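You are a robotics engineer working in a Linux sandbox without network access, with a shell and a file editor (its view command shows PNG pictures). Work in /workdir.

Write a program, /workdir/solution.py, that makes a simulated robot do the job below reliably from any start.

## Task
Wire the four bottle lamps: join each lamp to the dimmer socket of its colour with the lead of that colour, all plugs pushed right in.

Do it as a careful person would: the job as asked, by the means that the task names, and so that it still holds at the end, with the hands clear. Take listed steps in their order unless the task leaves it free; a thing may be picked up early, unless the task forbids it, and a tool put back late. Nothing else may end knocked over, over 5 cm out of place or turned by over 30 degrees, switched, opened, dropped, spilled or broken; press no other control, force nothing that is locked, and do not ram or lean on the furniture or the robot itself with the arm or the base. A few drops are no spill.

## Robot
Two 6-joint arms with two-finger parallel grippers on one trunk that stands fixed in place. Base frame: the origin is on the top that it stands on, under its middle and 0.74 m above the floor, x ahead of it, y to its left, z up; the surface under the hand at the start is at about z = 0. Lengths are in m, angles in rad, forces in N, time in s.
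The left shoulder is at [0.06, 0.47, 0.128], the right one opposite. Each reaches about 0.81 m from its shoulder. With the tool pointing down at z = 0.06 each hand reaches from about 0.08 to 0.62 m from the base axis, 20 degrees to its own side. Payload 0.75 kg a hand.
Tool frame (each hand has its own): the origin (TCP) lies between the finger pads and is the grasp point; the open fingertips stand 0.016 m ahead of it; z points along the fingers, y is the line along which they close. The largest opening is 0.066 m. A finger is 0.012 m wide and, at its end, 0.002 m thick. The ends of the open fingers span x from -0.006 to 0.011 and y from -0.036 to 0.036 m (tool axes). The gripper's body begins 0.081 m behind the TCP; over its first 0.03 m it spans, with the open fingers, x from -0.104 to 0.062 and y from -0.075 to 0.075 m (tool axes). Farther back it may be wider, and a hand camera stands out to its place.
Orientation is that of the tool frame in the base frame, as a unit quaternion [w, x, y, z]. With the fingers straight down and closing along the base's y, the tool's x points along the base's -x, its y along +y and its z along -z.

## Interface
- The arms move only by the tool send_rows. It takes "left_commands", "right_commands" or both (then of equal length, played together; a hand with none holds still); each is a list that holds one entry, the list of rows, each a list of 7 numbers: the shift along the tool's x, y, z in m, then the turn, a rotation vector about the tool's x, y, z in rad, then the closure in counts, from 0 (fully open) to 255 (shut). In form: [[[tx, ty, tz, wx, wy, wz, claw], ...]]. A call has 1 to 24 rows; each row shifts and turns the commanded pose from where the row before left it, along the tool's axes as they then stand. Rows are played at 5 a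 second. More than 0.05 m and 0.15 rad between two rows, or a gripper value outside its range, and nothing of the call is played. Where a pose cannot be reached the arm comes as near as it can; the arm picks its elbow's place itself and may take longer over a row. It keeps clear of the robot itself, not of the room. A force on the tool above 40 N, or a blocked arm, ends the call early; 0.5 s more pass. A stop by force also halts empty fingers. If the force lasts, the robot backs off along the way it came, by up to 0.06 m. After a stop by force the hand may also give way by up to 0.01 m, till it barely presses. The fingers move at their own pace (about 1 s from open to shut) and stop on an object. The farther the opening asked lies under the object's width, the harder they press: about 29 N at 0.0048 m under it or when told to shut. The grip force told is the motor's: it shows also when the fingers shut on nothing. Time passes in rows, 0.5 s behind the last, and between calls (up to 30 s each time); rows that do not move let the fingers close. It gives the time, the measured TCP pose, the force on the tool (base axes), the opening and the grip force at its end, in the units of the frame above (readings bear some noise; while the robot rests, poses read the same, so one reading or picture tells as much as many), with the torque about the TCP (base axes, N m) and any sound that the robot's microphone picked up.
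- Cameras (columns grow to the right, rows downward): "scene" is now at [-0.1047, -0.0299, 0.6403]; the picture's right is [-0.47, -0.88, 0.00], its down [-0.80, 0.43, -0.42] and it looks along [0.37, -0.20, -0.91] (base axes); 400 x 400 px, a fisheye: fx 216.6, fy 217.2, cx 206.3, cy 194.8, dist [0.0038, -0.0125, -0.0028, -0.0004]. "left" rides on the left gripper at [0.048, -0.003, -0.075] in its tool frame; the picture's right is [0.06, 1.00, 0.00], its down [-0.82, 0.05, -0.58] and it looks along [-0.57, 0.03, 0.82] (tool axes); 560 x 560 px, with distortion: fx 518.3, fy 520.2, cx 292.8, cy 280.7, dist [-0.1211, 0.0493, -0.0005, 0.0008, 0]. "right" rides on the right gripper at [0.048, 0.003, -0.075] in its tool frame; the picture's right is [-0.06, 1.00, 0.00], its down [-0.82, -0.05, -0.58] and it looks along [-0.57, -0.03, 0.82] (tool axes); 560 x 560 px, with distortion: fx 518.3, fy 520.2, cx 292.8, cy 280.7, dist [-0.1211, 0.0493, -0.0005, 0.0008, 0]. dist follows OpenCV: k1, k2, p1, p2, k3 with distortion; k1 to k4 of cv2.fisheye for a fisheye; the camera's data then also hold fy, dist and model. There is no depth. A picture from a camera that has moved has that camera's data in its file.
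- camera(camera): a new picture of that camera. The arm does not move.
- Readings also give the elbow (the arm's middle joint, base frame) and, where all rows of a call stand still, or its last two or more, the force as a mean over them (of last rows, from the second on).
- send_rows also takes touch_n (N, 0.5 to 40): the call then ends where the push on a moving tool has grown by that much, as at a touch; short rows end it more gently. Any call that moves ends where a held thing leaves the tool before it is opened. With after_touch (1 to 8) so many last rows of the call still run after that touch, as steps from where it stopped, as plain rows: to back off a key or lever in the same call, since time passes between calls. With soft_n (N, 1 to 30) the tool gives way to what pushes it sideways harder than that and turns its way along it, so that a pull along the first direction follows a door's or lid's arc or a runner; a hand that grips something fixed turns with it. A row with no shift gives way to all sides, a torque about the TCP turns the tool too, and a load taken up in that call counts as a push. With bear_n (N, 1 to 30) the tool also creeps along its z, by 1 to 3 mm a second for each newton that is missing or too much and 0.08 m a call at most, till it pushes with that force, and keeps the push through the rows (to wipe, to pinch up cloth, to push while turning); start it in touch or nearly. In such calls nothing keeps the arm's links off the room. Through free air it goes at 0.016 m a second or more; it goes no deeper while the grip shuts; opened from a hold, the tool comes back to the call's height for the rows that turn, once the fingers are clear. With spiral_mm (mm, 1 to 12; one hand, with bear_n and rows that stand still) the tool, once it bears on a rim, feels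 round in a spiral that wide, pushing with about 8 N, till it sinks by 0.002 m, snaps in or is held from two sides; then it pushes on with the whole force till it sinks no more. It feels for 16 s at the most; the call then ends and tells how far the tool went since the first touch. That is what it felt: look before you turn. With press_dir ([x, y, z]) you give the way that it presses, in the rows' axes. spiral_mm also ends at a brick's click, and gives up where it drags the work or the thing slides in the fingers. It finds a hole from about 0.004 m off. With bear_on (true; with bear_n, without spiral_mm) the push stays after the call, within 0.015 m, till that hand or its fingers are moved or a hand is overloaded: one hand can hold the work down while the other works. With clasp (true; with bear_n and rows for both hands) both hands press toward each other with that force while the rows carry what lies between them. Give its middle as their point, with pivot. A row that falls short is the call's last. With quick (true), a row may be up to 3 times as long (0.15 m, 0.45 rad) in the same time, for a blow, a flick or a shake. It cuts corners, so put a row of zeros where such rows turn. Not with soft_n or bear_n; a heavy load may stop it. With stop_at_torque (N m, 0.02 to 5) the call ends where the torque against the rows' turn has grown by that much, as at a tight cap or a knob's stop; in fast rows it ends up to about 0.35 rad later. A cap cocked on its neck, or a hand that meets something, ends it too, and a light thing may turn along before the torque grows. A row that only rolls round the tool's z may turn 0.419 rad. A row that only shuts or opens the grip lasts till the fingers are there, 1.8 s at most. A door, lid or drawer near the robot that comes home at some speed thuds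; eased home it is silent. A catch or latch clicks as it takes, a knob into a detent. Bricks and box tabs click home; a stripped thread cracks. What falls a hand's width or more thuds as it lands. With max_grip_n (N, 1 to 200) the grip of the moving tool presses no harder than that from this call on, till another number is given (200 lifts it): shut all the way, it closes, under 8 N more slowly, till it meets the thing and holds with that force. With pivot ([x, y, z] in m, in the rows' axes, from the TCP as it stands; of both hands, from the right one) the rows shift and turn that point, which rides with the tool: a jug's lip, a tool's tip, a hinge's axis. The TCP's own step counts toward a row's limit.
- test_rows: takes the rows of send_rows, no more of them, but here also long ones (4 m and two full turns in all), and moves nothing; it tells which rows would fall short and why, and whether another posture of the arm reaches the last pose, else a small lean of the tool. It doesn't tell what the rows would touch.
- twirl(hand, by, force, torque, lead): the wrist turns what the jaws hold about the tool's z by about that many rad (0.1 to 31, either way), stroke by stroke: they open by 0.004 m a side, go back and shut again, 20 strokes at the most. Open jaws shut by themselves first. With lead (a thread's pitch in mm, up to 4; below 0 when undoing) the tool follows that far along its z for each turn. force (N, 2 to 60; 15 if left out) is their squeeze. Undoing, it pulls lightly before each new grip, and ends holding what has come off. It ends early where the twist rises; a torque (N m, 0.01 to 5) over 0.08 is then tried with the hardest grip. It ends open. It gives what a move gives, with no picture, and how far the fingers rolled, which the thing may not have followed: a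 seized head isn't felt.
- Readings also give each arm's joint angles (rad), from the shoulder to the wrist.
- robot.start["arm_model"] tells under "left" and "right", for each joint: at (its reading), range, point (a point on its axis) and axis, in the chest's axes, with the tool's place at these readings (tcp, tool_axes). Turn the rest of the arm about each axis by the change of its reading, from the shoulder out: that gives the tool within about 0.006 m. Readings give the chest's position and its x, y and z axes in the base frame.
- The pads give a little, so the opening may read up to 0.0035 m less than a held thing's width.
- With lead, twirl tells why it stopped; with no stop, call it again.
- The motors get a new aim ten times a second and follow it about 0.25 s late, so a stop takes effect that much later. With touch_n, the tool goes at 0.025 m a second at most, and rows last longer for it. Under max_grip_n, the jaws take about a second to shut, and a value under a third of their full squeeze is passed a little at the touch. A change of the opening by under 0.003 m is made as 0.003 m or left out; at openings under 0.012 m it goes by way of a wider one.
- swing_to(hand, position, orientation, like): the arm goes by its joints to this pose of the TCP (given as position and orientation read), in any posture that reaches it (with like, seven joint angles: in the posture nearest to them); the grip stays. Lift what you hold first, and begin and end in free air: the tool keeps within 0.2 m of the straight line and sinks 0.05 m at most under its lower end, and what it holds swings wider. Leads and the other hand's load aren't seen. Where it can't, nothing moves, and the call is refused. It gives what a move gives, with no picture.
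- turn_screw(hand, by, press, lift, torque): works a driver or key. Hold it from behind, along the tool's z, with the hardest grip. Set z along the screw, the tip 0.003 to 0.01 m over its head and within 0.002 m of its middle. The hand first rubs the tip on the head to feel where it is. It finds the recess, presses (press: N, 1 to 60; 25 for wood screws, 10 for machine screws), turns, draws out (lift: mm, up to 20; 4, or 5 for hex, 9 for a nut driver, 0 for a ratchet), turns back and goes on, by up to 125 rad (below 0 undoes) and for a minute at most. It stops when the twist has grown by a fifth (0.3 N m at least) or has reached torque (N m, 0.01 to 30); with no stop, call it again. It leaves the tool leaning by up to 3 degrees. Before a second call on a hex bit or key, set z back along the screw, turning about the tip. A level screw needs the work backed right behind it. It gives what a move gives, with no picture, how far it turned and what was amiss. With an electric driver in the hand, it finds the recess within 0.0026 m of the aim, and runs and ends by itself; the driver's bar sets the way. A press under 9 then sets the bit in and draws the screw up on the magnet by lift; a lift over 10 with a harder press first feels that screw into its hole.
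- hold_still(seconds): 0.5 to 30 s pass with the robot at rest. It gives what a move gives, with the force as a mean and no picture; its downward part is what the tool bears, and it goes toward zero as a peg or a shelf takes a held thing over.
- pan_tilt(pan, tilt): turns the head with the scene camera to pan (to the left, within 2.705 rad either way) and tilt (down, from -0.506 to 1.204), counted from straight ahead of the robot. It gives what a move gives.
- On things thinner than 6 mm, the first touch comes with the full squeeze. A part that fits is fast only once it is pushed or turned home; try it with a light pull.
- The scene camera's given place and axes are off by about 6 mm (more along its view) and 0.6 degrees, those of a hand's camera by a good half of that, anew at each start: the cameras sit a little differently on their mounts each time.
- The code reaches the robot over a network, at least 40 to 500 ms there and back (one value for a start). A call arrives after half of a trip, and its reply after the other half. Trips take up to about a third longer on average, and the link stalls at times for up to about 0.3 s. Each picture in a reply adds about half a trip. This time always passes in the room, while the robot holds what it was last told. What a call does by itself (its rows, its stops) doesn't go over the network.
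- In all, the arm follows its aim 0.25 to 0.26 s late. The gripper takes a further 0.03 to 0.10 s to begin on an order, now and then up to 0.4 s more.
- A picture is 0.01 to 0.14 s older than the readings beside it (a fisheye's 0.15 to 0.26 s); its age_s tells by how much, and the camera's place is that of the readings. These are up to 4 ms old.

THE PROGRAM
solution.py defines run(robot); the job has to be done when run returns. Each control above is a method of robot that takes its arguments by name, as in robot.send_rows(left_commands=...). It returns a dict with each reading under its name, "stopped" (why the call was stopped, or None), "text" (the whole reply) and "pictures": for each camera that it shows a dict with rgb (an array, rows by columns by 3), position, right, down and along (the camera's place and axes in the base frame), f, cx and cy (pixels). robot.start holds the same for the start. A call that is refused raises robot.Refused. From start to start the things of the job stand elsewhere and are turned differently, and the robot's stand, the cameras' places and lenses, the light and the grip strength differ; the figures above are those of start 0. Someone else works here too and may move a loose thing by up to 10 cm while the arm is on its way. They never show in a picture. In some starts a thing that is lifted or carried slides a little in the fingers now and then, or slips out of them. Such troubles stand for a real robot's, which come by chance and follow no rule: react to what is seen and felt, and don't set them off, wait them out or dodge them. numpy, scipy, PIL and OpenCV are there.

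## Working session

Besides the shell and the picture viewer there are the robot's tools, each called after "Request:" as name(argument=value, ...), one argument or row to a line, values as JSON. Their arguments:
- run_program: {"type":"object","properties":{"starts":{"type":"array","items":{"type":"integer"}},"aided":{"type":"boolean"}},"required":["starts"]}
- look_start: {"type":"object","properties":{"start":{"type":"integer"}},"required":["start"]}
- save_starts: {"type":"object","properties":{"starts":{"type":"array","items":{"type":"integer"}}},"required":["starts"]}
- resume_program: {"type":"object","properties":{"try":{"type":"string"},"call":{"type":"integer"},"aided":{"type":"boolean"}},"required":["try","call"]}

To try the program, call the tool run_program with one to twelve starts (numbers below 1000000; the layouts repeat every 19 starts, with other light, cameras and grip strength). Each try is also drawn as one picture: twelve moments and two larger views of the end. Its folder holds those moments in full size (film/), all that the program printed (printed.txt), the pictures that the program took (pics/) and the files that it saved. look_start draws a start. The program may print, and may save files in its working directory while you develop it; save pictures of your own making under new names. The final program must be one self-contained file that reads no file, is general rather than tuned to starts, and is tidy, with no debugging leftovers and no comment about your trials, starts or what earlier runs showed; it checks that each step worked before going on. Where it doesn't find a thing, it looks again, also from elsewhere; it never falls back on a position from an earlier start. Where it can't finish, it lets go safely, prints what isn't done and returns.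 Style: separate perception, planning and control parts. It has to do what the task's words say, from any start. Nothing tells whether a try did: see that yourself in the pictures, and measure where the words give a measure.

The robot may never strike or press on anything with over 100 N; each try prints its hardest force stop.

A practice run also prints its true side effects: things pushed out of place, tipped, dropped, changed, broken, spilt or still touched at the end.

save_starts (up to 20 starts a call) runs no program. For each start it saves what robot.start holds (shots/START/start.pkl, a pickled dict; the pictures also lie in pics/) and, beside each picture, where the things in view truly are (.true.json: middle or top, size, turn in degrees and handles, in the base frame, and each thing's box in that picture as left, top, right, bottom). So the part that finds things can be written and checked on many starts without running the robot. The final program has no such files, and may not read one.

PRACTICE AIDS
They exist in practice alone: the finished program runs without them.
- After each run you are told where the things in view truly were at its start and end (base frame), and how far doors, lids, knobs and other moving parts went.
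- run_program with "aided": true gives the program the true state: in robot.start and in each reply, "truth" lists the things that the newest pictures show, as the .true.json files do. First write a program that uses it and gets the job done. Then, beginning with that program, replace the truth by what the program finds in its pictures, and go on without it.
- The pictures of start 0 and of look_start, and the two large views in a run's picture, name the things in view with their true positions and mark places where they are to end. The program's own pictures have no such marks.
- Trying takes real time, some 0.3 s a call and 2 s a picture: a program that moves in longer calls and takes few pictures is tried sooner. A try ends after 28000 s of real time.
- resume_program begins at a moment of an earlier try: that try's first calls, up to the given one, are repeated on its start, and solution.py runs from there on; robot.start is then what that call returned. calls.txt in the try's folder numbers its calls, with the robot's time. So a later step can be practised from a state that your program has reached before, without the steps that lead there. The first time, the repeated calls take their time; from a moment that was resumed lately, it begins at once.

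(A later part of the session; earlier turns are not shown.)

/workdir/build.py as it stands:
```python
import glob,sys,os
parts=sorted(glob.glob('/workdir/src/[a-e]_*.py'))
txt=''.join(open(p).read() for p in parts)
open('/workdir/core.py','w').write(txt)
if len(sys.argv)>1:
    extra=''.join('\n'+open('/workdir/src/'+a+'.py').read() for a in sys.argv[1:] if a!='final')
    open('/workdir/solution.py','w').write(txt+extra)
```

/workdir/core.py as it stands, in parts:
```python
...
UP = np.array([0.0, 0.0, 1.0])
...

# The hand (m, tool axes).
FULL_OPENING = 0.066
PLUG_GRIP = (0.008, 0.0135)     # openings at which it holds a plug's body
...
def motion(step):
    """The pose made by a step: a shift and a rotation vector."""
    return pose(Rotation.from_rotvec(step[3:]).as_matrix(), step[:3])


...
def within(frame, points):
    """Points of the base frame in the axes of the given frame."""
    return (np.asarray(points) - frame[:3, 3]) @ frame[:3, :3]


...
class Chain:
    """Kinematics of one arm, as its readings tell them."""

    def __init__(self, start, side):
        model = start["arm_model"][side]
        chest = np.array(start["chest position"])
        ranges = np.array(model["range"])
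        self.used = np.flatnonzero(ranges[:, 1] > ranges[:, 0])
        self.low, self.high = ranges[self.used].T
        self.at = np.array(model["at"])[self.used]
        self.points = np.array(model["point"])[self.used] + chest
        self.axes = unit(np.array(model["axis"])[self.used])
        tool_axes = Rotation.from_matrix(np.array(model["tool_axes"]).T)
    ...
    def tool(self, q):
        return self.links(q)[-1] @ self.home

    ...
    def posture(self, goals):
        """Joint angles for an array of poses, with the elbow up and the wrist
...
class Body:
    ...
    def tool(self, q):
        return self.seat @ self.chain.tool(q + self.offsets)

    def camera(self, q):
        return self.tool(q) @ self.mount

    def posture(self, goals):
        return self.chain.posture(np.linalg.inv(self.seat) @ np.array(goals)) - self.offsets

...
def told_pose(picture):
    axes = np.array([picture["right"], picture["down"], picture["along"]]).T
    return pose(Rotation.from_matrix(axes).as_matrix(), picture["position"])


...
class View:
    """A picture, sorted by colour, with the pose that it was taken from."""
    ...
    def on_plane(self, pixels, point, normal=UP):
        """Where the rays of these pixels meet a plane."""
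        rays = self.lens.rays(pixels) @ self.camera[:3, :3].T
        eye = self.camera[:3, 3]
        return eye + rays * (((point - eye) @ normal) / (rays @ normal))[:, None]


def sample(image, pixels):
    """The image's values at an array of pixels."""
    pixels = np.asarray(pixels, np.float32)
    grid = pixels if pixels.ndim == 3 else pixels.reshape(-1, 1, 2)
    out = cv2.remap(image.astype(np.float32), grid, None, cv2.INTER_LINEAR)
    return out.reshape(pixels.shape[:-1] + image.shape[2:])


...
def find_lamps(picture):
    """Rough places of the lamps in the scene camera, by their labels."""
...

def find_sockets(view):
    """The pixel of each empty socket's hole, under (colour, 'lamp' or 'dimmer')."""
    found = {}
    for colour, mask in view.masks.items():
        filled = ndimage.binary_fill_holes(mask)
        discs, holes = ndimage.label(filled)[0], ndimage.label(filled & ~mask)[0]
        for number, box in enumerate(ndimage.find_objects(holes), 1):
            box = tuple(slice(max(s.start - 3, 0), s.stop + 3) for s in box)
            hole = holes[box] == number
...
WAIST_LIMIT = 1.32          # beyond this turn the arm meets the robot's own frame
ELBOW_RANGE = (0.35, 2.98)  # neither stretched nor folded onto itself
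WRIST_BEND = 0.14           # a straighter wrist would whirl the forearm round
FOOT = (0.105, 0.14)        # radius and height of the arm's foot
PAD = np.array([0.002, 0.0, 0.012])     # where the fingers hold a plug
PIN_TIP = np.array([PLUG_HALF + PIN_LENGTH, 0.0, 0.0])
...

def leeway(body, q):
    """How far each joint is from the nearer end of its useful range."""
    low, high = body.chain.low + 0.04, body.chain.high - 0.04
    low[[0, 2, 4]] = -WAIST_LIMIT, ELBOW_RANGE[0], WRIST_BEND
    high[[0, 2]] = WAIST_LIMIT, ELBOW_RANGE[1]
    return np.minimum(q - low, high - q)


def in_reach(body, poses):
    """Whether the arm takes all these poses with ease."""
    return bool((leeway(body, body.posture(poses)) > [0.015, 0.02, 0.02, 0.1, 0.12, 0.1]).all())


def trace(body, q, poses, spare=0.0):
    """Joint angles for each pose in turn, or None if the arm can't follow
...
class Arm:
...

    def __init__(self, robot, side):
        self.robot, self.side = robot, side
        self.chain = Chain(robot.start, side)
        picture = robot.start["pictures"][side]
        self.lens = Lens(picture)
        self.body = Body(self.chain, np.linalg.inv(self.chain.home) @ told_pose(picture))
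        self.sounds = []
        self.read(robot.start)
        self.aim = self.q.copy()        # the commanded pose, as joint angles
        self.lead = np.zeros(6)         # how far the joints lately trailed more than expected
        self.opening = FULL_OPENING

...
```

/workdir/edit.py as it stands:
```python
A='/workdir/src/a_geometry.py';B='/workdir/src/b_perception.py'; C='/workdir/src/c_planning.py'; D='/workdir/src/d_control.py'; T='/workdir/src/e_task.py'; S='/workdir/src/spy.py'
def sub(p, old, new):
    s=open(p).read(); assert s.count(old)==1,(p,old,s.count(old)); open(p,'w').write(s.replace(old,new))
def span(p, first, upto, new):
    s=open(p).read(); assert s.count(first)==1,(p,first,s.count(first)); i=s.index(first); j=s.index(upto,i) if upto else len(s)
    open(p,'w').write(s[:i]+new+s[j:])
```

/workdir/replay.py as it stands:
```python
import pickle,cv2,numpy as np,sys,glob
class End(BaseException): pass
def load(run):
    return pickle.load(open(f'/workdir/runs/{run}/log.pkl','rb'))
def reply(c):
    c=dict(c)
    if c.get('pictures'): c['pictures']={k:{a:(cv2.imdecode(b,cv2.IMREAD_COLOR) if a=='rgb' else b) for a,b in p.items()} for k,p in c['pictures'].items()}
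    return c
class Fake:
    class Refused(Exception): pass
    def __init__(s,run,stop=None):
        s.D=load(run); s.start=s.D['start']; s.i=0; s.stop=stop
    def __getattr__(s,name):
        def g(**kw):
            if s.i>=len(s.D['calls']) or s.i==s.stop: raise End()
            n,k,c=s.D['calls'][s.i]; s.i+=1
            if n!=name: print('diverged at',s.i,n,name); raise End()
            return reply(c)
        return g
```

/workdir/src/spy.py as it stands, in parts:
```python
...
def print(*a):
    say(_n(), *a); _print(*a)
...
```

View /workdir/runs/014_start13/film.png

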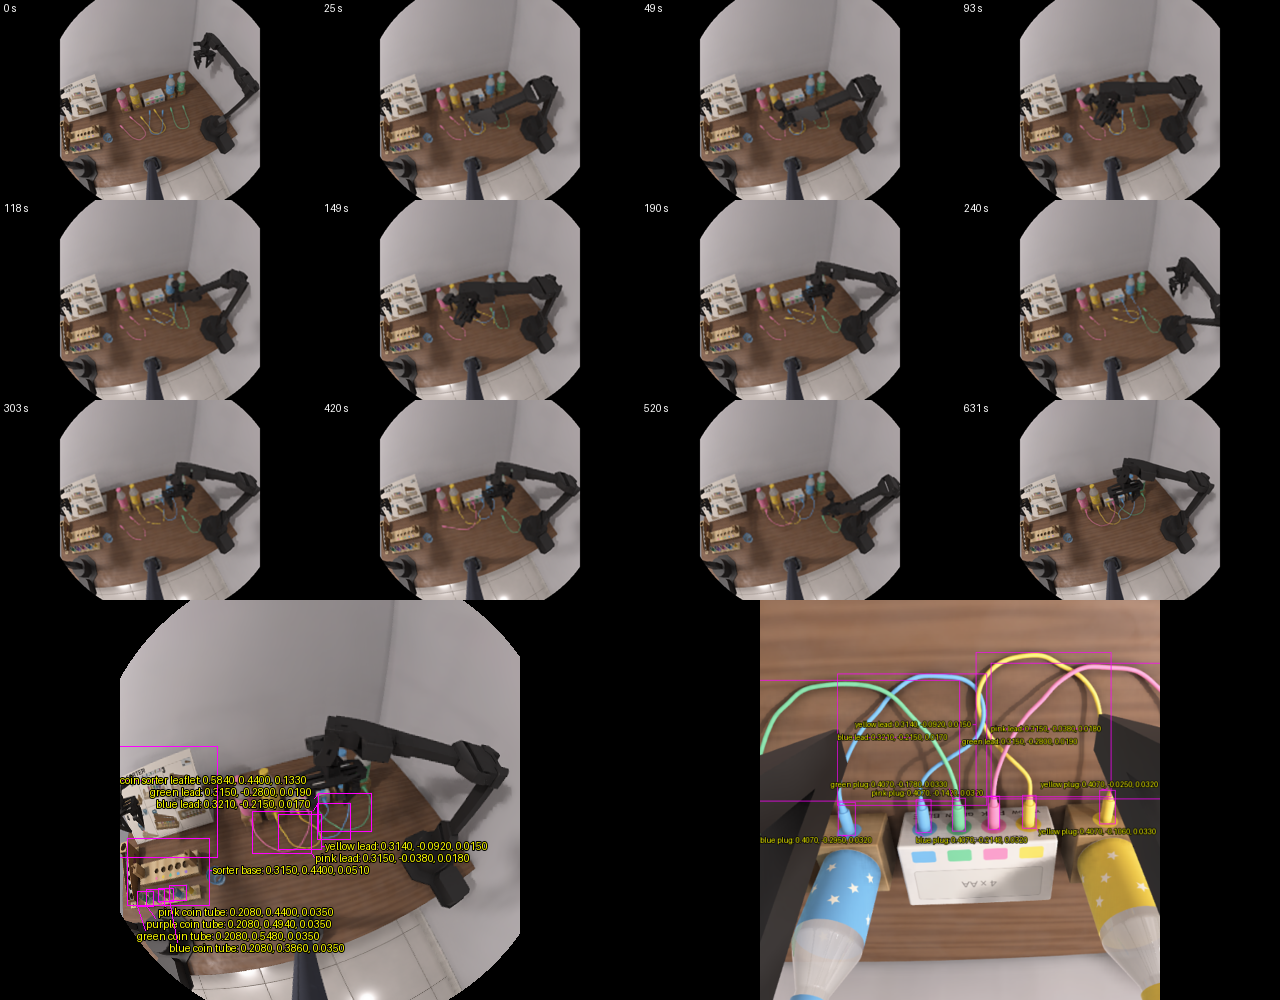

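```bash
cd /workdir && cat > t_stops.py <<'E'
import replay,numpy as np,glob,os,sys,re
np.set_printoptions(precision=3,suppress=True,linewidth=200)
for r in sorted(sum([glob.glob('runs/%s_*/log.pkl'%a) for a in sys.argv[1:]],[])):
    run=r.split('/')[1]; D=replay.load(run); ey=[]
    for i,(n,k,c) in enumerate(D['calls'],1):
        if 'right_elbow' in c: ey.append(c['right_elbow'])
        t=c.get('text','')
        odd=[l for l in t.splitlines() if not re.match(r'(time_s|left_|right_|chest|head pan|right joints allow|heard|every row|hardest press|stops so far|picture)',l)]
        if n=='send_rows' and odd: print('  ',i,c.get('right_position'),c.get('right_joint angles'),c.get('right_elbow'),[l[:110] for l in odd])
    ey=np.array(ey); last=[c for n,k,c in D['calls'] if n=='send_rows'][-1]['text']
    print(run,'elbow min',ey.min(0),[l for l in last.splitlines() if 'so far' in l])
    del D; replay.load.cache_clear() if hasattr(replay.load,'cache_clear') else None
E
python3 t_stops.py 010 012 013 014 2>&1 | cut -c1-330
```

```text
010_start0 elbow min [-0.075 -0.535  0.294] []
010_start1 elbow min [-0.065 -0.523  0.247] []
   187 [0.2225, -0.3632, 0.0207] [1.22, 0.017, 0.0, 2.58, -0.719, 1.077, 2.585] [0.0819, -0.409, 0.427] ['stopped in row 1 (right hand): the force on the tool passed its limit at 40 N (the readings are from after the']
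   283 [0.4134, -0.1896, 0.0547] [0.764, 0.3, 0.0, 1.805, -0.293, 0.824, 0.906] [0.165, -0.369, 0.3971] ['stopped in row 1 (right hand): the held thing left the tool; the commanded pose is now the measured one']
012_start10 elbow min [-0.063 -0.537  0.305] ['stops so far: 1, the hardest at 40 N']
012_start2 elbow min [-0.083 -0.528  0.253] []
012_start3 elbow min [-0.075 -0.541  0.253] []
012_start8 elbow min [-0.06  -0.542  0.236] []
   165 [0.3922, -0.4156, 0.0376] [0.333, -0.072, 0.0, 2.594, -1.745, 0.293, 1.834] [0.096, -0.4579, 0.432] ['stopped in row 1 (right hand): the force on the tool passed its limit at 47 N (the readings are from after the']
013_start11 elbow min [-0.067 -0.551  0.292] ['stops so far: 1, the hardest at 47 N']
013_start4 elbow min [-0.078 -0.543  0.295] []
013_start5 elbow min [-0.063 -0.542  0.3  ] []
013_start6 elbow min [-0.063 -0.54   0.307] []
013_start7 elbow min [-0.077 -0.542  0.247] []
013_start9 elbow min [-0.078 -0.542  0.305] []
014_start12 elbow min [-0.07  -0.545  0.247] []
   31 [0.1894, -0.4122, 0.222] [0.452, -0.737, 0.0, 2.203, -0.023, 1.672, 0.433] [-0.082, -0.5388, 0.39] ['the right upper arm leant on something, up to 17 N']
   62 [0.2398, -0.3671, 0.1021] [0.974, -0.569, 0.0, 2.608, -0.565, 1.012, 1.269] [-0.003, -0.562, 0.4132] ['the right upper arm leant on something, up to 26 N', 'stopped in row 4 (right hand): the arm was blocked; the commanded pose is now the measured one']
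   64 [0.1973, -0.4567, 0.2326] [0.031, -0.6, 0.0, 2.108, 0.047, 1.843, 0.288] [-0.06, -0.474, 0.409] ['the right upper arm leant on something, up to 23 N']
   374 [0.216, -0.3893, 0.1375] [0.667, -0.703, 0.0, 2.485, -0.176, 1.225, 0.796] [-0.0571, -0.5619, 0.3948] ['the right upper arm leant on something, up to 45 N', 'stopped in row 7 (right hand): the arm was blocked (upper arm on something outside); the commanded pose is now']
   376 [0.1928, -0.4854, 0.2364] [-0.075, -0.602, 0.0, 2.1, -0.028, 1.871, -0.108] [-0.0601, -0.4609, 0.4089] ['the right upper arm leant on something, up to 9 N']
014_start13 elbow min [-0.082 -0.562  0.243] ['hardest press of base, trunk or arm so far: 44 N', 'stops so far: 2']
014_start9 elbow min [-0.075 -0.529  0.301] []
```

```bash
cd /workdir && ls shots shots/13 shots/13/pics; cat shots/13/pics/*scene.true.json | head -c 1500; echo; cat shots/13/pics/*scene.json
```

```text
shots:
0
1
10
11
12
13
14
15
16
17
18
2
3
4
5
6
7
8
9

shots/13:
pics
start.pkl

shots/13/pics:
000_left.json
000_left.png
000_left.true.json
000_right.json
000_right.png
000_right.true.json
000_scene.json
000_scene.png
000_scene.true.json
{"time_s": 0.0, "things": [{"name": "pink lead", "centre": [0.245, 0.032, 0.003], "corners": [[0.184, 0.032, 0.002], [0.21, -0.021, 0.002], [0.34, 0.032, 0.006], [0.292, 0.115, 0.006]], "top_z": 0.006, "box": [127, 239, 172, 281]}, {"name": "yellow lead", "centre": [0.244, -0.109, 0.004], "corners": [[0.193, -0.085, 0.004], [0.204, -0.156, 0.002], [0.337, -0.141, 0.006], [0.311, -0.037, 0.007]], "top_z": 0.007, "box": [167, 226, 211, 268]}, {"name": "blue lead", "centre": [0.245, -0.106, 0.005], "corners": [[0.182, -0.113, 0.007], [0.308, -0.177, 0.006], [0.338, -0.091, 0.006], [0.205, -0.059, 0.002]], "top_z": 0.007, "box": [178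, 230, 206, 269]}, {"name": "green lead", "centre": [0.216, -0.282, 0.003], "corners": [[0.157, -0.305, 0.002], [0.289, -0.343, 0.006], [0.305, -0.248, 0.006], [0.174, -0.241, 0.002]], "top_z": 0.006, "box": [224, 219, 260, 258]}, {"name": "sorter base", "centre": [0.315, 0.44, 0.051], "size": [0.29, 0.09, 0.102], "yaw": -90.0, "tilt": 0, "foot_top_z": [0.0, 0.102], "box": [7, 238, 89, 305]}, {"name": "coin sorter leaflet", "centre": [0.584, 0.44, 0.133], "size": [0.42, 0.193, 0.265], "yaw": -90.0, "tilt": 0, "foot_top_z": [0.0, 0.265], "box": [-6, 146, 97, 257]}, {"name": "pink coin tube", "centre": [0.208, 0.44, 0.035], "size": [0.021, 0.021, 0.06], "yaw": 90.0, "tilt": 0, "foot_top_z": [0.005, 0.065], "box": [39, 289, 53, 301]}, {"name": "purple coin tube", "centre": [0.208, 0.494, 0.035], "size": [0.03, 0.03, 0.06], "yaw": 90.0, "tilt": 0, "foot_t
{"position": [-0.0839, -0.0291, 0.6607], "right": [-0.3559, -0.9345, 0.0], "down": [-0.708, 0.2696, -0.6528], "along": [0.6101, -0.2323, -0.7575], "f": 216.6, "cx": 206.3, "cy": 194.8, "fy": 217.2, "dist": [0.0038, -0.0125, -0.0028, -0.0004], "model": "fisheye", "age_s": 0.161}
```

```bash
cd /workdir && python3 - <<'E'
import cv2,numpy as np
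ims=[cv2.imread('shots/%d/pics/000_scene.png'%i) for i in range(19)]
for i,im in enumerate(ims): cv2.putText(im,str(i),(5,25),0,0.8,(0,255,255),2)
ims.append(ims[0]*0)
cv2.imwrite('view/m.png',np.vstack([np.hstack(ims[i:i+5]) for i in range(0,20,5)]))
E
```

```text
(no output)
```

View /workdir/view/m.png

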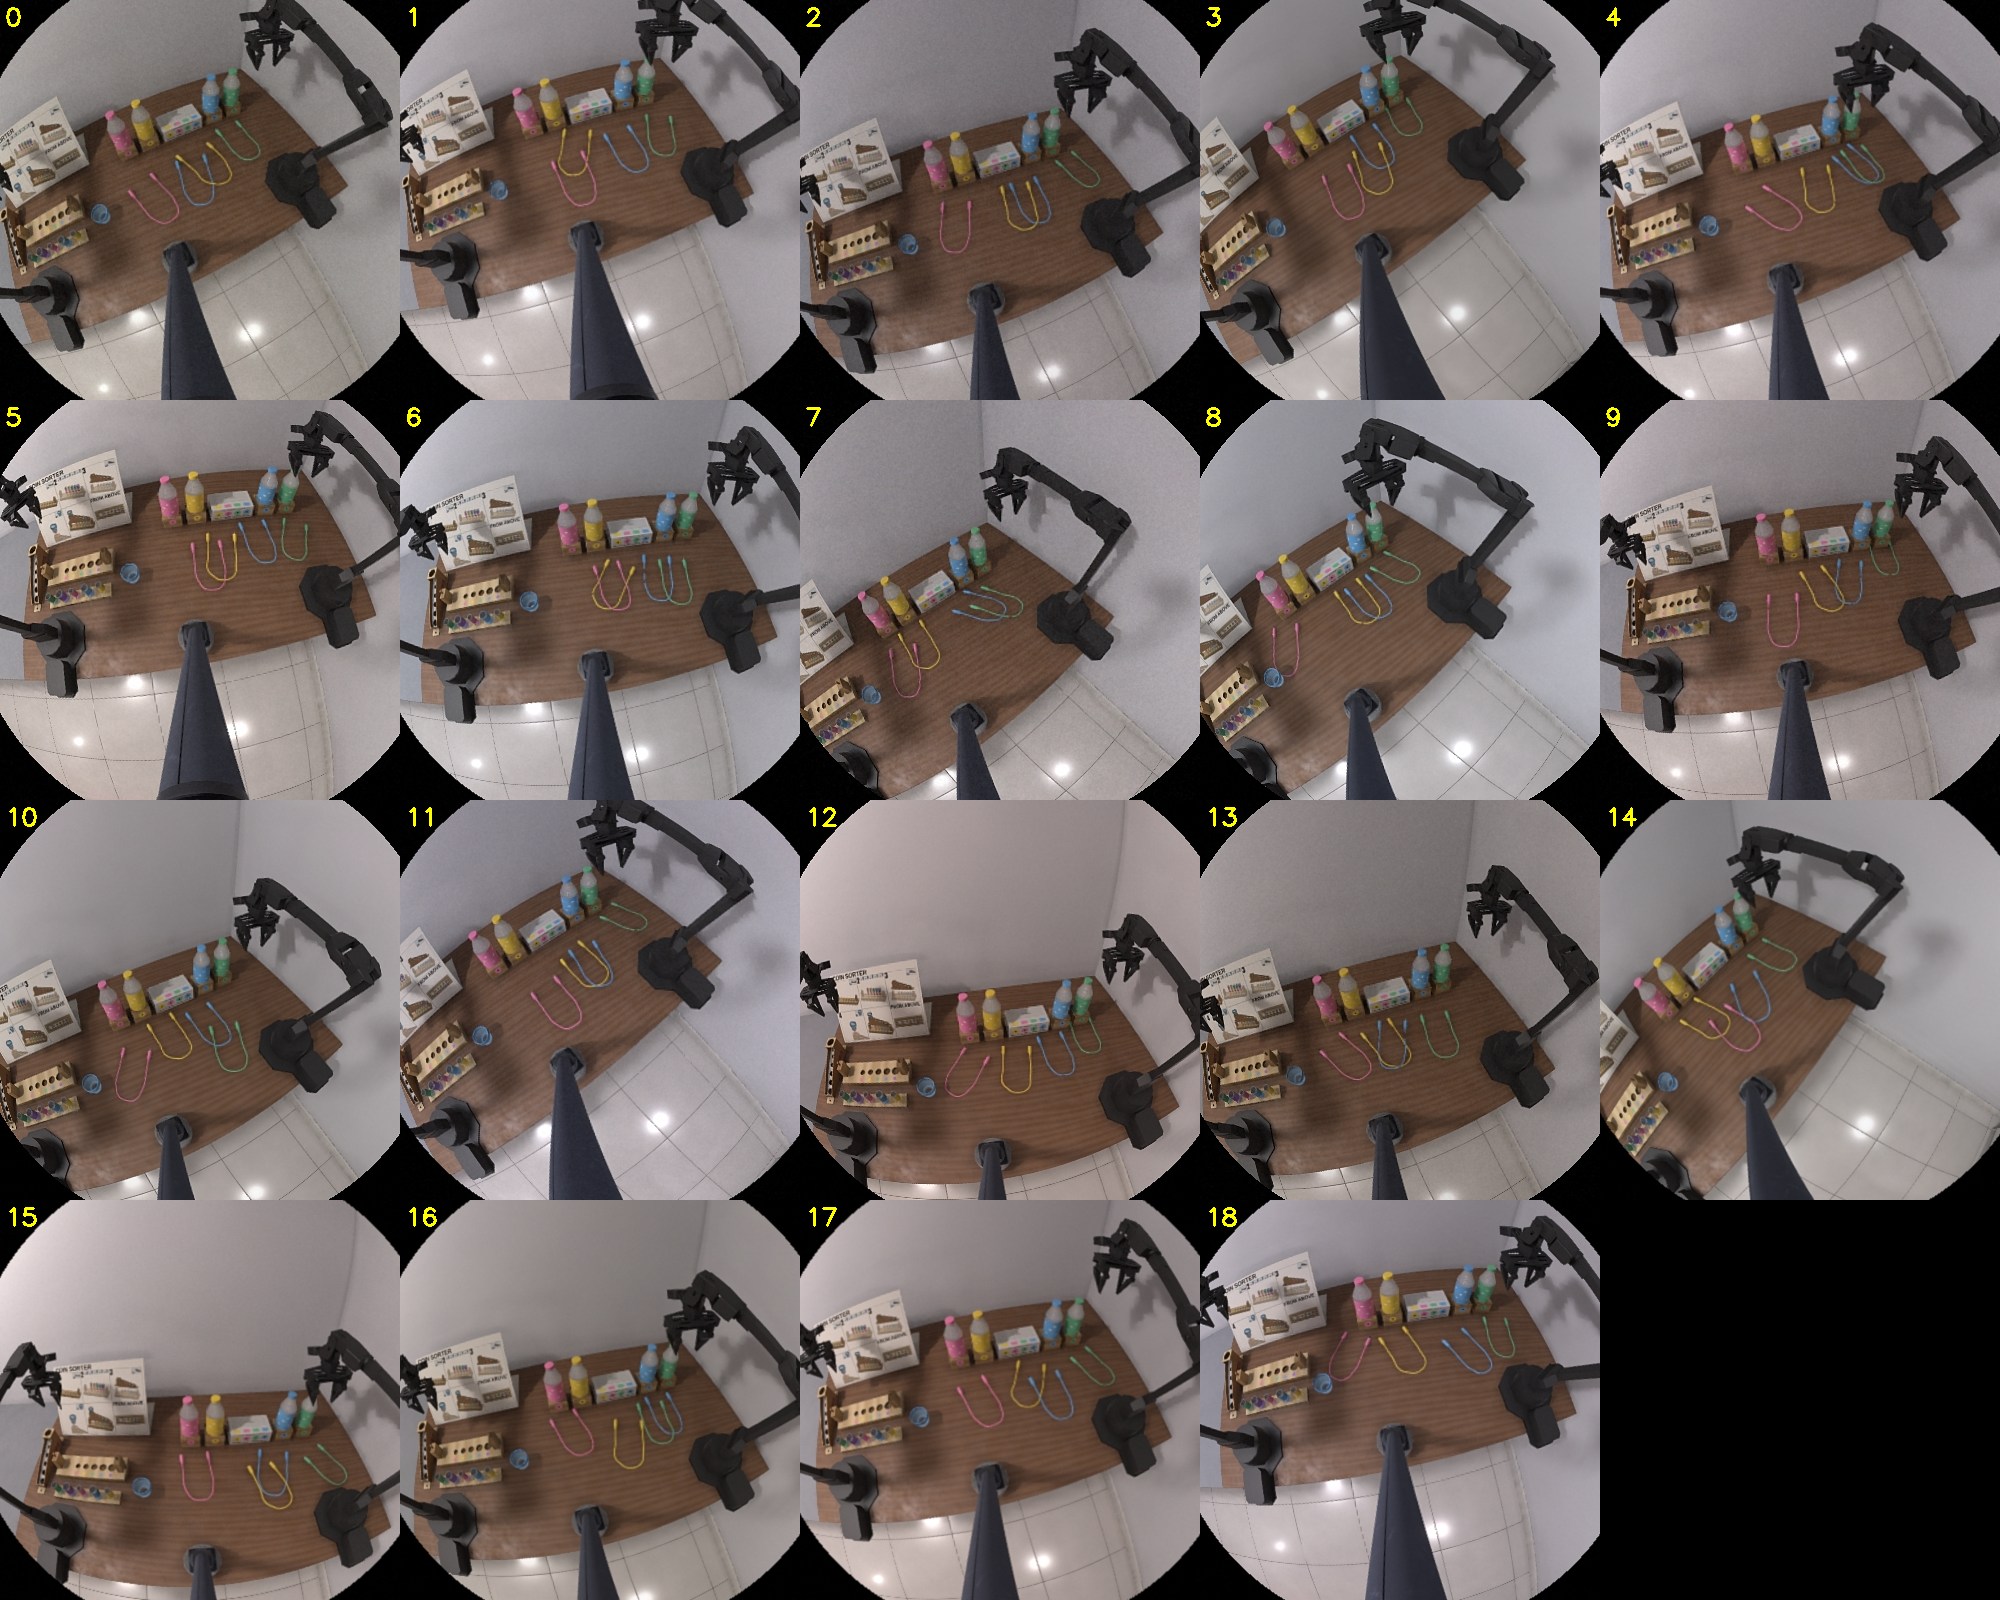

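```bash
cd /workdir && cat > t_wall.py <<'E'
import pickle,cv2,numpy as np
from core import *
ims=[]
for s in range(19):
    st=pickle.load(open('shots/%d/start.pkl'%s,'rb')); p=st['pictures']['scene']; v=View(p,told_pose(p))
    x,y=np.meshgrid(np.arange(0.75,-0.25,-0.004),np.arange(0.3,-0.8,-0.004),indexing='ij')
    P=within(v.camera,np.stack([x,y,0*x],-1)).reshape(-1,1,3)
    px=cv2.fisheye.projectPoints(P,np.zeros(3),np.zeros(3),v.lens.matrix,v.lens.dist)[0].reshape(x.shape+(2,))
    im=sample(v.image,px); t=im/(im.sum(2,keepdims=True)+1e-3)
    ref=np.median(t[(abs(x-0.25)<0.1)&(abs(y+0.2)<0.2)],0); tab=np.linalg.norm(t-ref,axis=2)<0.06
    edge=[y[i][tab[i]].min() for i in range(len(x)) if 0.2<x[i,0]<0.45]
    L=find_lamps(p)
    print(s,'edge %.3f %.3f'%(np.median(edge),np.percentile(edge,80)),'row y %.3f'%L[:,1].mean())
    im=(im*255).astype(np.uint8).copy()
    for yy in(-0.6,-0.65,-0.7): j=int((0.3-yy)/0.004); im[::3,j]=(0,255,0)
    ims.append(im)
ims.append(ims[0]*0)
cv2.imwrite('view/m.png',np.vstack([np.hstack(ims[i:i+5]) for i in range(0,20,5)])[...,::-1])
E
python3 t_wall.py
```

```text
0 edge -0.676 -0.676 row y -0.208
1 edge -0.636 -0.632 row y -0.164
2 edge -0.688 -0.688 row y -0.209
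3 edge -0.632 -0.632 row y -0.160
4 edge -0.672 -0.672 row y -0.205
5 edge -0.680 -0.680 row y -0.204
6 edge -0.688 -0.688 row y -0.204
7 edge -0.620 -0.616 row y -0.151
8 edge -0.680 -0.680 row y -0.203
9 edge -0.680 -0.680 row y -0.204
10 edge -0.664 -0.664 row y -0.198
11 edge -0.668 -0.668 row y -0.200
12 edge -0.680 -0.680 row y -0.205
13 edge -0.612 -0.612 row y -0.145
14 edge -0.700 -0.700 row y -0.217
15 edge -0.680 -0.680 row y -0.204
16 edge -0.676 -0.676 row y -0.204
17 edge -0.684 -0.680 row y -0.202
18 edge -0.692 -0.688 row y -0.206
```

```bash
cd /workdir && cat > t_elbow.py <<'E'
import replay,numpy as np,glob,os,sys,re
from core import *
np.set_printoptions(precision=3,suppress=True,linewidth=200)
for r in sorted(sum([glob.glob('runs/%s_*/log.pkl'%a) for a in sys.argv[1:]],[])):
    run=r.split('/')[1]; D=replay.load(run); ch=Chain(D['start'],'right'); aim=ch.home.copy(); out=[]
    for i,(n,k,c) in enumerate(D['calls'],1):
        if n!='send_rows': continue
        P=[]
        for row in k['right_commands'][0]: aim=aim@motion(np.array(row[:6])); P.append(aim)
        q=ch.posture(np.array(P)); o=-0.3*np.sin(q[:,0])*np.sin(q[:,1]); j=np.nanargmax(o)
        out.append((o[j],i,q[j,0],P[j][2,3],'leant' in c['text']))
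        if c['stopped']: aim=ch.tool(np.array(c['right_joint angles'])[ch.used])
    out.sort(reverse=True)
    print(run,' | '.join('%.3f [%d] w%.2f z%.2f%s'%(a,b,c,d,' LEANT' if e else '') for a,b,c,d,e in out[:8 if run.endswith('t13') else 4]))
    del D
E
python3 t_elbow.py 010 012 013 014 2>&1 | cut -c1-330
```

```text
010_start0 0.104 [28] w0.77 z0.08 | 0.102 [26] w0.77 z0.07 | 0.102 [5] w0.78 z0.22 | 0.101 [31] w0.62 z0.09
010_start1 0.121 [30] w0.76 z0.12 | 0.101 [27] w1.00 z0.08 | 0.100 [25] w1.00 z0.08 | 0.096 [172] w0.73 z0.18
012_start10 0.147 [192] w0.89 z0.13 | 0.114 [137] w0.78 z0.13 | 0.113 [442] w0.71 z0.14 | 0.104 [28] w0.72 z0.08
012_start2 0.104 [5] w0.74 z0.22 | 0.097 [28] w0.71 z0.07 | 0.096 [26] w0.74 z0.07 | 0.093 [31] w0.55 z0.09
012_start3 0.118 [30] w0.73 z0.12 | 0.117 [357] w0.75 z0.14 | 0.103 [5] w0.74 z0.22 | 0.102 [132] w0.73 z0.16
012_start8 0.110 [26] w0.77 z0.07 | 0.105 [29] w0.83 z0.06 | 0.104 [32] w0.68 z0.10 | 0.091 [582] w0.68 z0.23
013_start11 0.122 [26] w0.87 z0.08 | 0.114 [32] w0.77 z0.12 | 0.114 [373] w0.83 z0.14 | 0.114 [29] w0.92 z0.08
013_start4 0.118 [531] w0.78 z0.14 | 0.112 [499] w0.76 z0.14 | 0.111 [26] w0.79 z0.07 | 0.107 [454] w0.74 z0.15
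013_start5 0.111 [26] w0.80 z0.08 | 0.106 [32] w0.71 z0.11 | 0.104 [29] w0.85 z0.07 | 0.104 [95] w0.79 z0.16
013_start6 0.109 [28] w0.79 z0.08 | 0.108 [26] w0.79 z0.07 | 0.106 [31] w0.63 z0.09 | 0.091 [5] w0.71 z0.22
013_start7 0.122 [30] w0.76 z0.12 | 0.104 [2] w0.66 z0.22 | 0.103 [5] w0.77 z0.22 | 0.098 [27] w1.00 z0.08
013_start9 0.118 [376] w0.76 z0.23 | 0.104 [5] w0.78 z0.22 | 0.101 [28] w0.76 z0.08 | 0.101 [239] w0.74 z0.16
014_start12 0.111 [26] w0.79 z0.08 | 0.107 [28] w0.68 z0.09 | 0.096 [5] w0.75 z0.22 | 0.094 [301] w0.69 z0.17
014_start13 0.144 [62] w0.87 z0.12 LEANT | 0.136 [64] w0.85 z0.12 LEANT | 0.133 [374] w0.83 z0.12 LEANT | 0.126 [31] w0.72 z0.12 LEANT | 0.124 [57] w1.14 z0.08 | 0.124 [59] w1.14 z0.09 | 0.117 [34] w0.83 z0.22 | 0.112 [2] w0.72 z0.22
014_start9 0.109 [101] w0.75 z0.12 | 0.104 [5] w0.78 z0.22 | 0.099 [28] w0.75 z0.07 | 0.099 [447] w0.75 z0.17
```

```bash
cd /workdir && python3 - <<'E'
from edit import *
sub(A,'''    """Kinematics of one arm, as its readings tell them."""

    def __init__(self, start, side):
''','''    """Kinematics of one arm, as its readings tell them.  side_room is how far
    out from the arm's foot a wall may stand."""

    def __init__(self, start, side, side_room):
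        self.outward, self.side_room = (1 if side == "left" else -1), side_room
''')
sub(B,'''def find_sockets(view):''','''def find_table_side(picture, foot):
    """How far the table reaches out beyond an arm's foot, in the scene camera."""
    view = View(picture, told_pose(picture))
    pixels = np.argwhere(view.value > 0.1)[:, ::-1]
    ahead, outward = ((view.on_plane(pixels, 0 * UP) - foot) * [1, np.sign(foot[1]), 0]).T[:2]
    colours = sample(cv2.blur(view.image, (3, 3)), pixels)
    tint, strip = colours / colours.sum(1, keepdims=True), (ahead > 0.14) & (ahead < 0.39)
    table = np.linalg.norm(tint - np.median(tint[strip & (np.abs(outward + 0.1) < 0.2)], 0), axis=1) < 0.06
    for far in np.arange(FOOT[0], 0.3, 0.004):
        band = table[strip & (np.abs(outward - far) < 0.008)]
        if band.sum() <= 0.4 * len(band):
            break
    return far


def find_sockets(view):''')
sub(C,'''FOOT = (0.105, 0.14)        # radius and height of the arm's foot
''','''ELBOW_RADIUS = 0.045
''')
sub(A,'''# The hand (m, tool axes).
''','''# The arm and its hand (m, tool axes).
FOOT = (0.105, 0.14)        # radius and height of the arm's foot
''')
span(C,"def leeway(body, q):","def in_reach",'''def leeway(body, q):
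    """How far each joint is from the nearer end of its useful range.  The
    shoulder's ends where the elbow would swing out to the wall."""
    chain = body.chain
    low, high = chain.low + 0.04, chain.high - 0.04
    low[[0, 2, 4]] = -WAIST_LIMIT, ELBOW_RANGE[0], WRIST_BEND
    high[[0, 2]] = WAIST_LIMIT, ELBOW_RANGE[1]
    spare = np.minimum(q - low, high - q)
    to_wall = (chain.side_room - ELBOW_RADIUS) / chain.upper_arm[2] - chain.outward * np.sin(q[..., :2]).prod(-1)
    spare[..., 1] = np.minimum(spare[..., 1], to_wall)
    return spare


''')
sub(D,"def __init__(self, robot, side):","def __init__(self, robot, side, side_room):")
sub(D,"Chain(robot.start, side)","Chain(robot.start, side, side_room)")
E
python3 build.py dev spy; python3 - <<'E'
import pickle
from core import *
np.set_printoptions(precision=3,suppress=True,linewidth=200)
o=[]
for s in range(19):
    st=pickle.load(open('/workdir/shots/%d/start.pkl'%s,'rb')); ch=Chain(st,'right',0.2)
    o.append(find_table_side(st['pictures']['scene'],ch.points[0]))
print(np.array(o),ch.points[0],ch.upper_arm)
E
grep -n "Chain(\|Arm(" *.py src/*.py | grep -v "^core\|^solution" | cut -c1-120
```

```text
fiterr.py:5:    D=pickle.load(open(f'view/004_start{n}_ba.pkl','rb')); A=Arm(D['start'],'right')
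fric.py:8:    D=pickle.load(open(f'runs/005_start{n}/log.pkl','rb')); A=Arm(D['start'],'right')
offline.py:6:    D=replay.load(run); fake=replay.Fake(run); job=Job(fake); job.arm=Arm(fake,'right')
t_cal.py:8:    ch=Chain(st,'right'); mount=np.linalg.inv(ch.home)@told_pose(st['pictures']['right'])
t_dry.py:5:arm=Arm(R,'right'); room=Room(find_lamps(st['pictures']['scene']),arm.chain.points[1],0.02)
t_elbow.py:5:    run=r.split('/')[1]; D=replay.load(run); ch=Chain(D['start'],'right'); aim=ch.home.copy(); out=[]
t_jam.py:5:    D=replay.load(run); fake=replay.Fake(run); arm=Arm(fake,'right')
t_kp.py:7:    arm=Arm(R,'right'); C=arm.chain.tool(arm.q); aim=arm.q.copy(); out=[]
t_play.py:6:    D=replay.load(run); arm=Arm(replay.Fake(run),'right'); ch=arm.chain
t_plug.py:6:arm=Arm(R,'right'); arm.body=arm.body.with_errors(e)
src/d_control.py:20:        self.chain = Chain(robot.start, side, side_room)
src/e_task.py:59:        self.arm = Arm(robot, "left" if lamps[:, 1].mean() > 0 else "right")
src/x1.py:3:    arm = Arm(robot, 'right'); sh = arm.chain.points[1]Traceback (most recent call last):
  File "<stdin>", line 7, in <module>
  File "/workdir/core.py", line 363, in find_table_side
    colours = sample(cv2.blur(view.image, (3, 3)), pixels)
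  File "/workdir/core.py", line 311, in sample
    out = cv2.remap(image.astype(np.float32), grid, None, cv2.INTER_LINEAR)
cv2.error: OpenCV(4.12.0) /io/opencv/modules/imgproc/src/imgwarp.cpp:1713: error: (-215:Assertion failed) dst.cols < SHRT_MAX && dst.rows < SHRT_MAX && src.cols < SHRT_MAX && src.rows < SHRT_MAX in function 'remap'
```

```bash
cd /workdir && python3 - <<'E'
from edit import *
sub(B,'''    pixels = np.argwhere(view.value > 0.1)[:, ::-1]
    ahead, outward = ((view.on_plane(pixels, 0 * UP) - foot) * [1, np.sign(foot[1]), 0]).T[:2]
    colours = sample(cv2.blur(view.image, (3, 3)), pixels)
''','''    lit = view.value > 0.1
    places, colours = view.on_plane(np.argwhere(lit)[:, ::-1], 0 * UP), cv2.blur(view.image, (3, 3))[lit]
    ahead, outward = places[:, 0] - foot[0], (places[:, 1] - foot[1]) * np.sign(foot[1])
''')
E
python3 build.py dev spy; python3 - <<'E'
import pickle
from core import *
np.set_printoptions(precision=3,suppress=True,linewidth=200)
o=[]
for s in range(19):
    st=pickle.load(open('/workdir/shots/%d/start.pkl'%s,'rb')); ch=Chain(st,'right',0.2)
    o.append(find_table_side(st['pictures']['scene'],ch.points[0]))
print(np.array(o),ch.points[0],ch.upper_arm)
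E
sed -n '/^def plug_scores/,/^def refind_plug/p' src/b_perception.py | head -40; python3 -c "
import pickle;st=pickle.load(open('/workdir/shots/0/start.pkl','rb'));print(st.keys());print(st['arm_model']['right'])"
```

```text
[0.209 0.169 0.221 0.169 0.209 0.217 0.221 0.153 0.213 0.217 0.197 0.205 0.217 0.149 0.237 0.213 0.209 0.217 0.225] [ 0.06 -0.47  0.08] [ 0.06 -0.    0.3 ]
def plug_scores(view, colour, places, yaws):
    """How much like a plug the picture looks at each place and heading: a
    thick body with nothing of its colour beside or ahead, and a thin cord behind."""
    axes = heading(yaws)[None]
    rays = unit(places - view.camera[:3, 3])[:, None]
    across = np.cross(axes, rays)
    sine = np.linalg.norm(across, axis=-1, keepdims=True)
    across = across / sine
    end = PLUG_HALF + PLUG_RADIUS * np.sqrt(1 - np.minimum(sine, 1) ** 2) / sine
    others = np.any([mask for name, mask in view.masks.items() if name != colour], 0)
    shade = np.maximum(view.masks[colour], 0.4 * others)

    def share(image, spots):
        points = np.stack([places[:, None] + along * axes + side * across for along, side in spots], 2)
        return sample(image, view.pixels(points).reshape(len(places), -1, 2)).reshape(points.shape[:3]).mean(2)

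    body = share(shade, [(a, s) for a in (-0.011, -0.004, 0.004, 0.011) for s in (-0.0045, 0.0045)])
    cord = share(shade, [(-end - a, 0) for a in (0.002, 0.005, 0.008, 0.011)])
    own = view.masks[colour]
    beside = share(own, [(a, s) for a in (-0.008, 0.0, 0.008) for s in (-0.008, 0.008)])
    neck = share(own, [(-end - a, s) for a in (0.003, 0.008) for s in (-0.0052, 0.0052)])
    ahead = share(own, [(end + a, s) for a in (0.003, 0.007) for s in (-0.002, 0.002)])
    return body + 0.5 * (cord - 1) - 0.6 * beside - 0.4 * neck - 0.4 * ahead


def find_plugs(view, colour, row):
    """The plugs of one colour that lie on the table in front of the row."""
    depth = ndimage.distance_transform_edt(view.masks[colour])
    pixels = np.argwhere(depth > 3)[:, ::-1]
    if not len(pixels):
        return []
    places = view.on_plane(pixels, PLUG_RADIUS * UP)
    distance = within(view.camera, places)[:, 2]
    radius = depth[depth > 3] * distance / view.lens.focal[0]
    in_front = (view.camera[2, 3] > 0.2 * distance) & (within(row.frame, places)[:, 0] < 0)
    places = places[in_front & (radius > 0.6 * PLUG_RADIUS) & (radius < 1.7 * PLUG_RADIUS)]
    if not len(places):
        return []
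    places = places[np.unique(np.round(places[:, :2] / 0.0015), axis=0, return_index=True)[1]]
    yaws = np.radians(np.arange(0, 360, 10))
dict_keys(['stopped', 'text', 'time_s', 'left_position', 'left_orientation', 'left_force', 'left_torque', 'left_gripper_width', 'left_grasp_force', 'left_joint angles', 'left_elbow', 'right_position', 'right_orientation', 'right_force', 'right_torque', 'right_gripper_width', 'right_grasp_force', 'right_joint angles', 'right_elbow', 'chest position', 'chest axes', 'head pan, tilt', 'pictures', 'arm_model'])
{'at': [0.17069, -0.32987, 0.0, 1.54322, -0.00192, 1.93819, 0.17], 'range': [[-3.05433, 3.05433], [-1.81514, 1.22173], [0.0, 0.0], [0.03491, 3.10669], [-3.05433, 3.05433], [-1.8326, 2.19911], [-3.05433, 3.05433]], 'point': [[0.06, -0.47, -0.048], [0.06, -0.47, 0.0], [0.06, -0.47, 0.0], [0.0198, -0.4769, 0.3031], [0.2044, -0.4451, 0.3731], [0.2967, -0.4292, 0.4081], [0.2957, -0.4296, 0.3034]], 'axis': [[0.0, 0.0, 1.0], [-0.1699, 0.9855, 0.0], [0.0, 0.0, 0.0], [-0.1699, 0.9855, 0.0], [0.9232, 0.1591, 0.35], [-0.1692, 0.9856, -0.0017], [-0.0094, -0.0034, -1.0]], 'slides': [False, False, False, False, False, False, False], 'tcp': [0.2949, -0.4299, 0.2084], 'tool_axes': [[-1.0, 0.0009, 0.0087], [0.0008, 1.0, -0.0034], [-0.0087, -0.0034, -1.0]]}
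```

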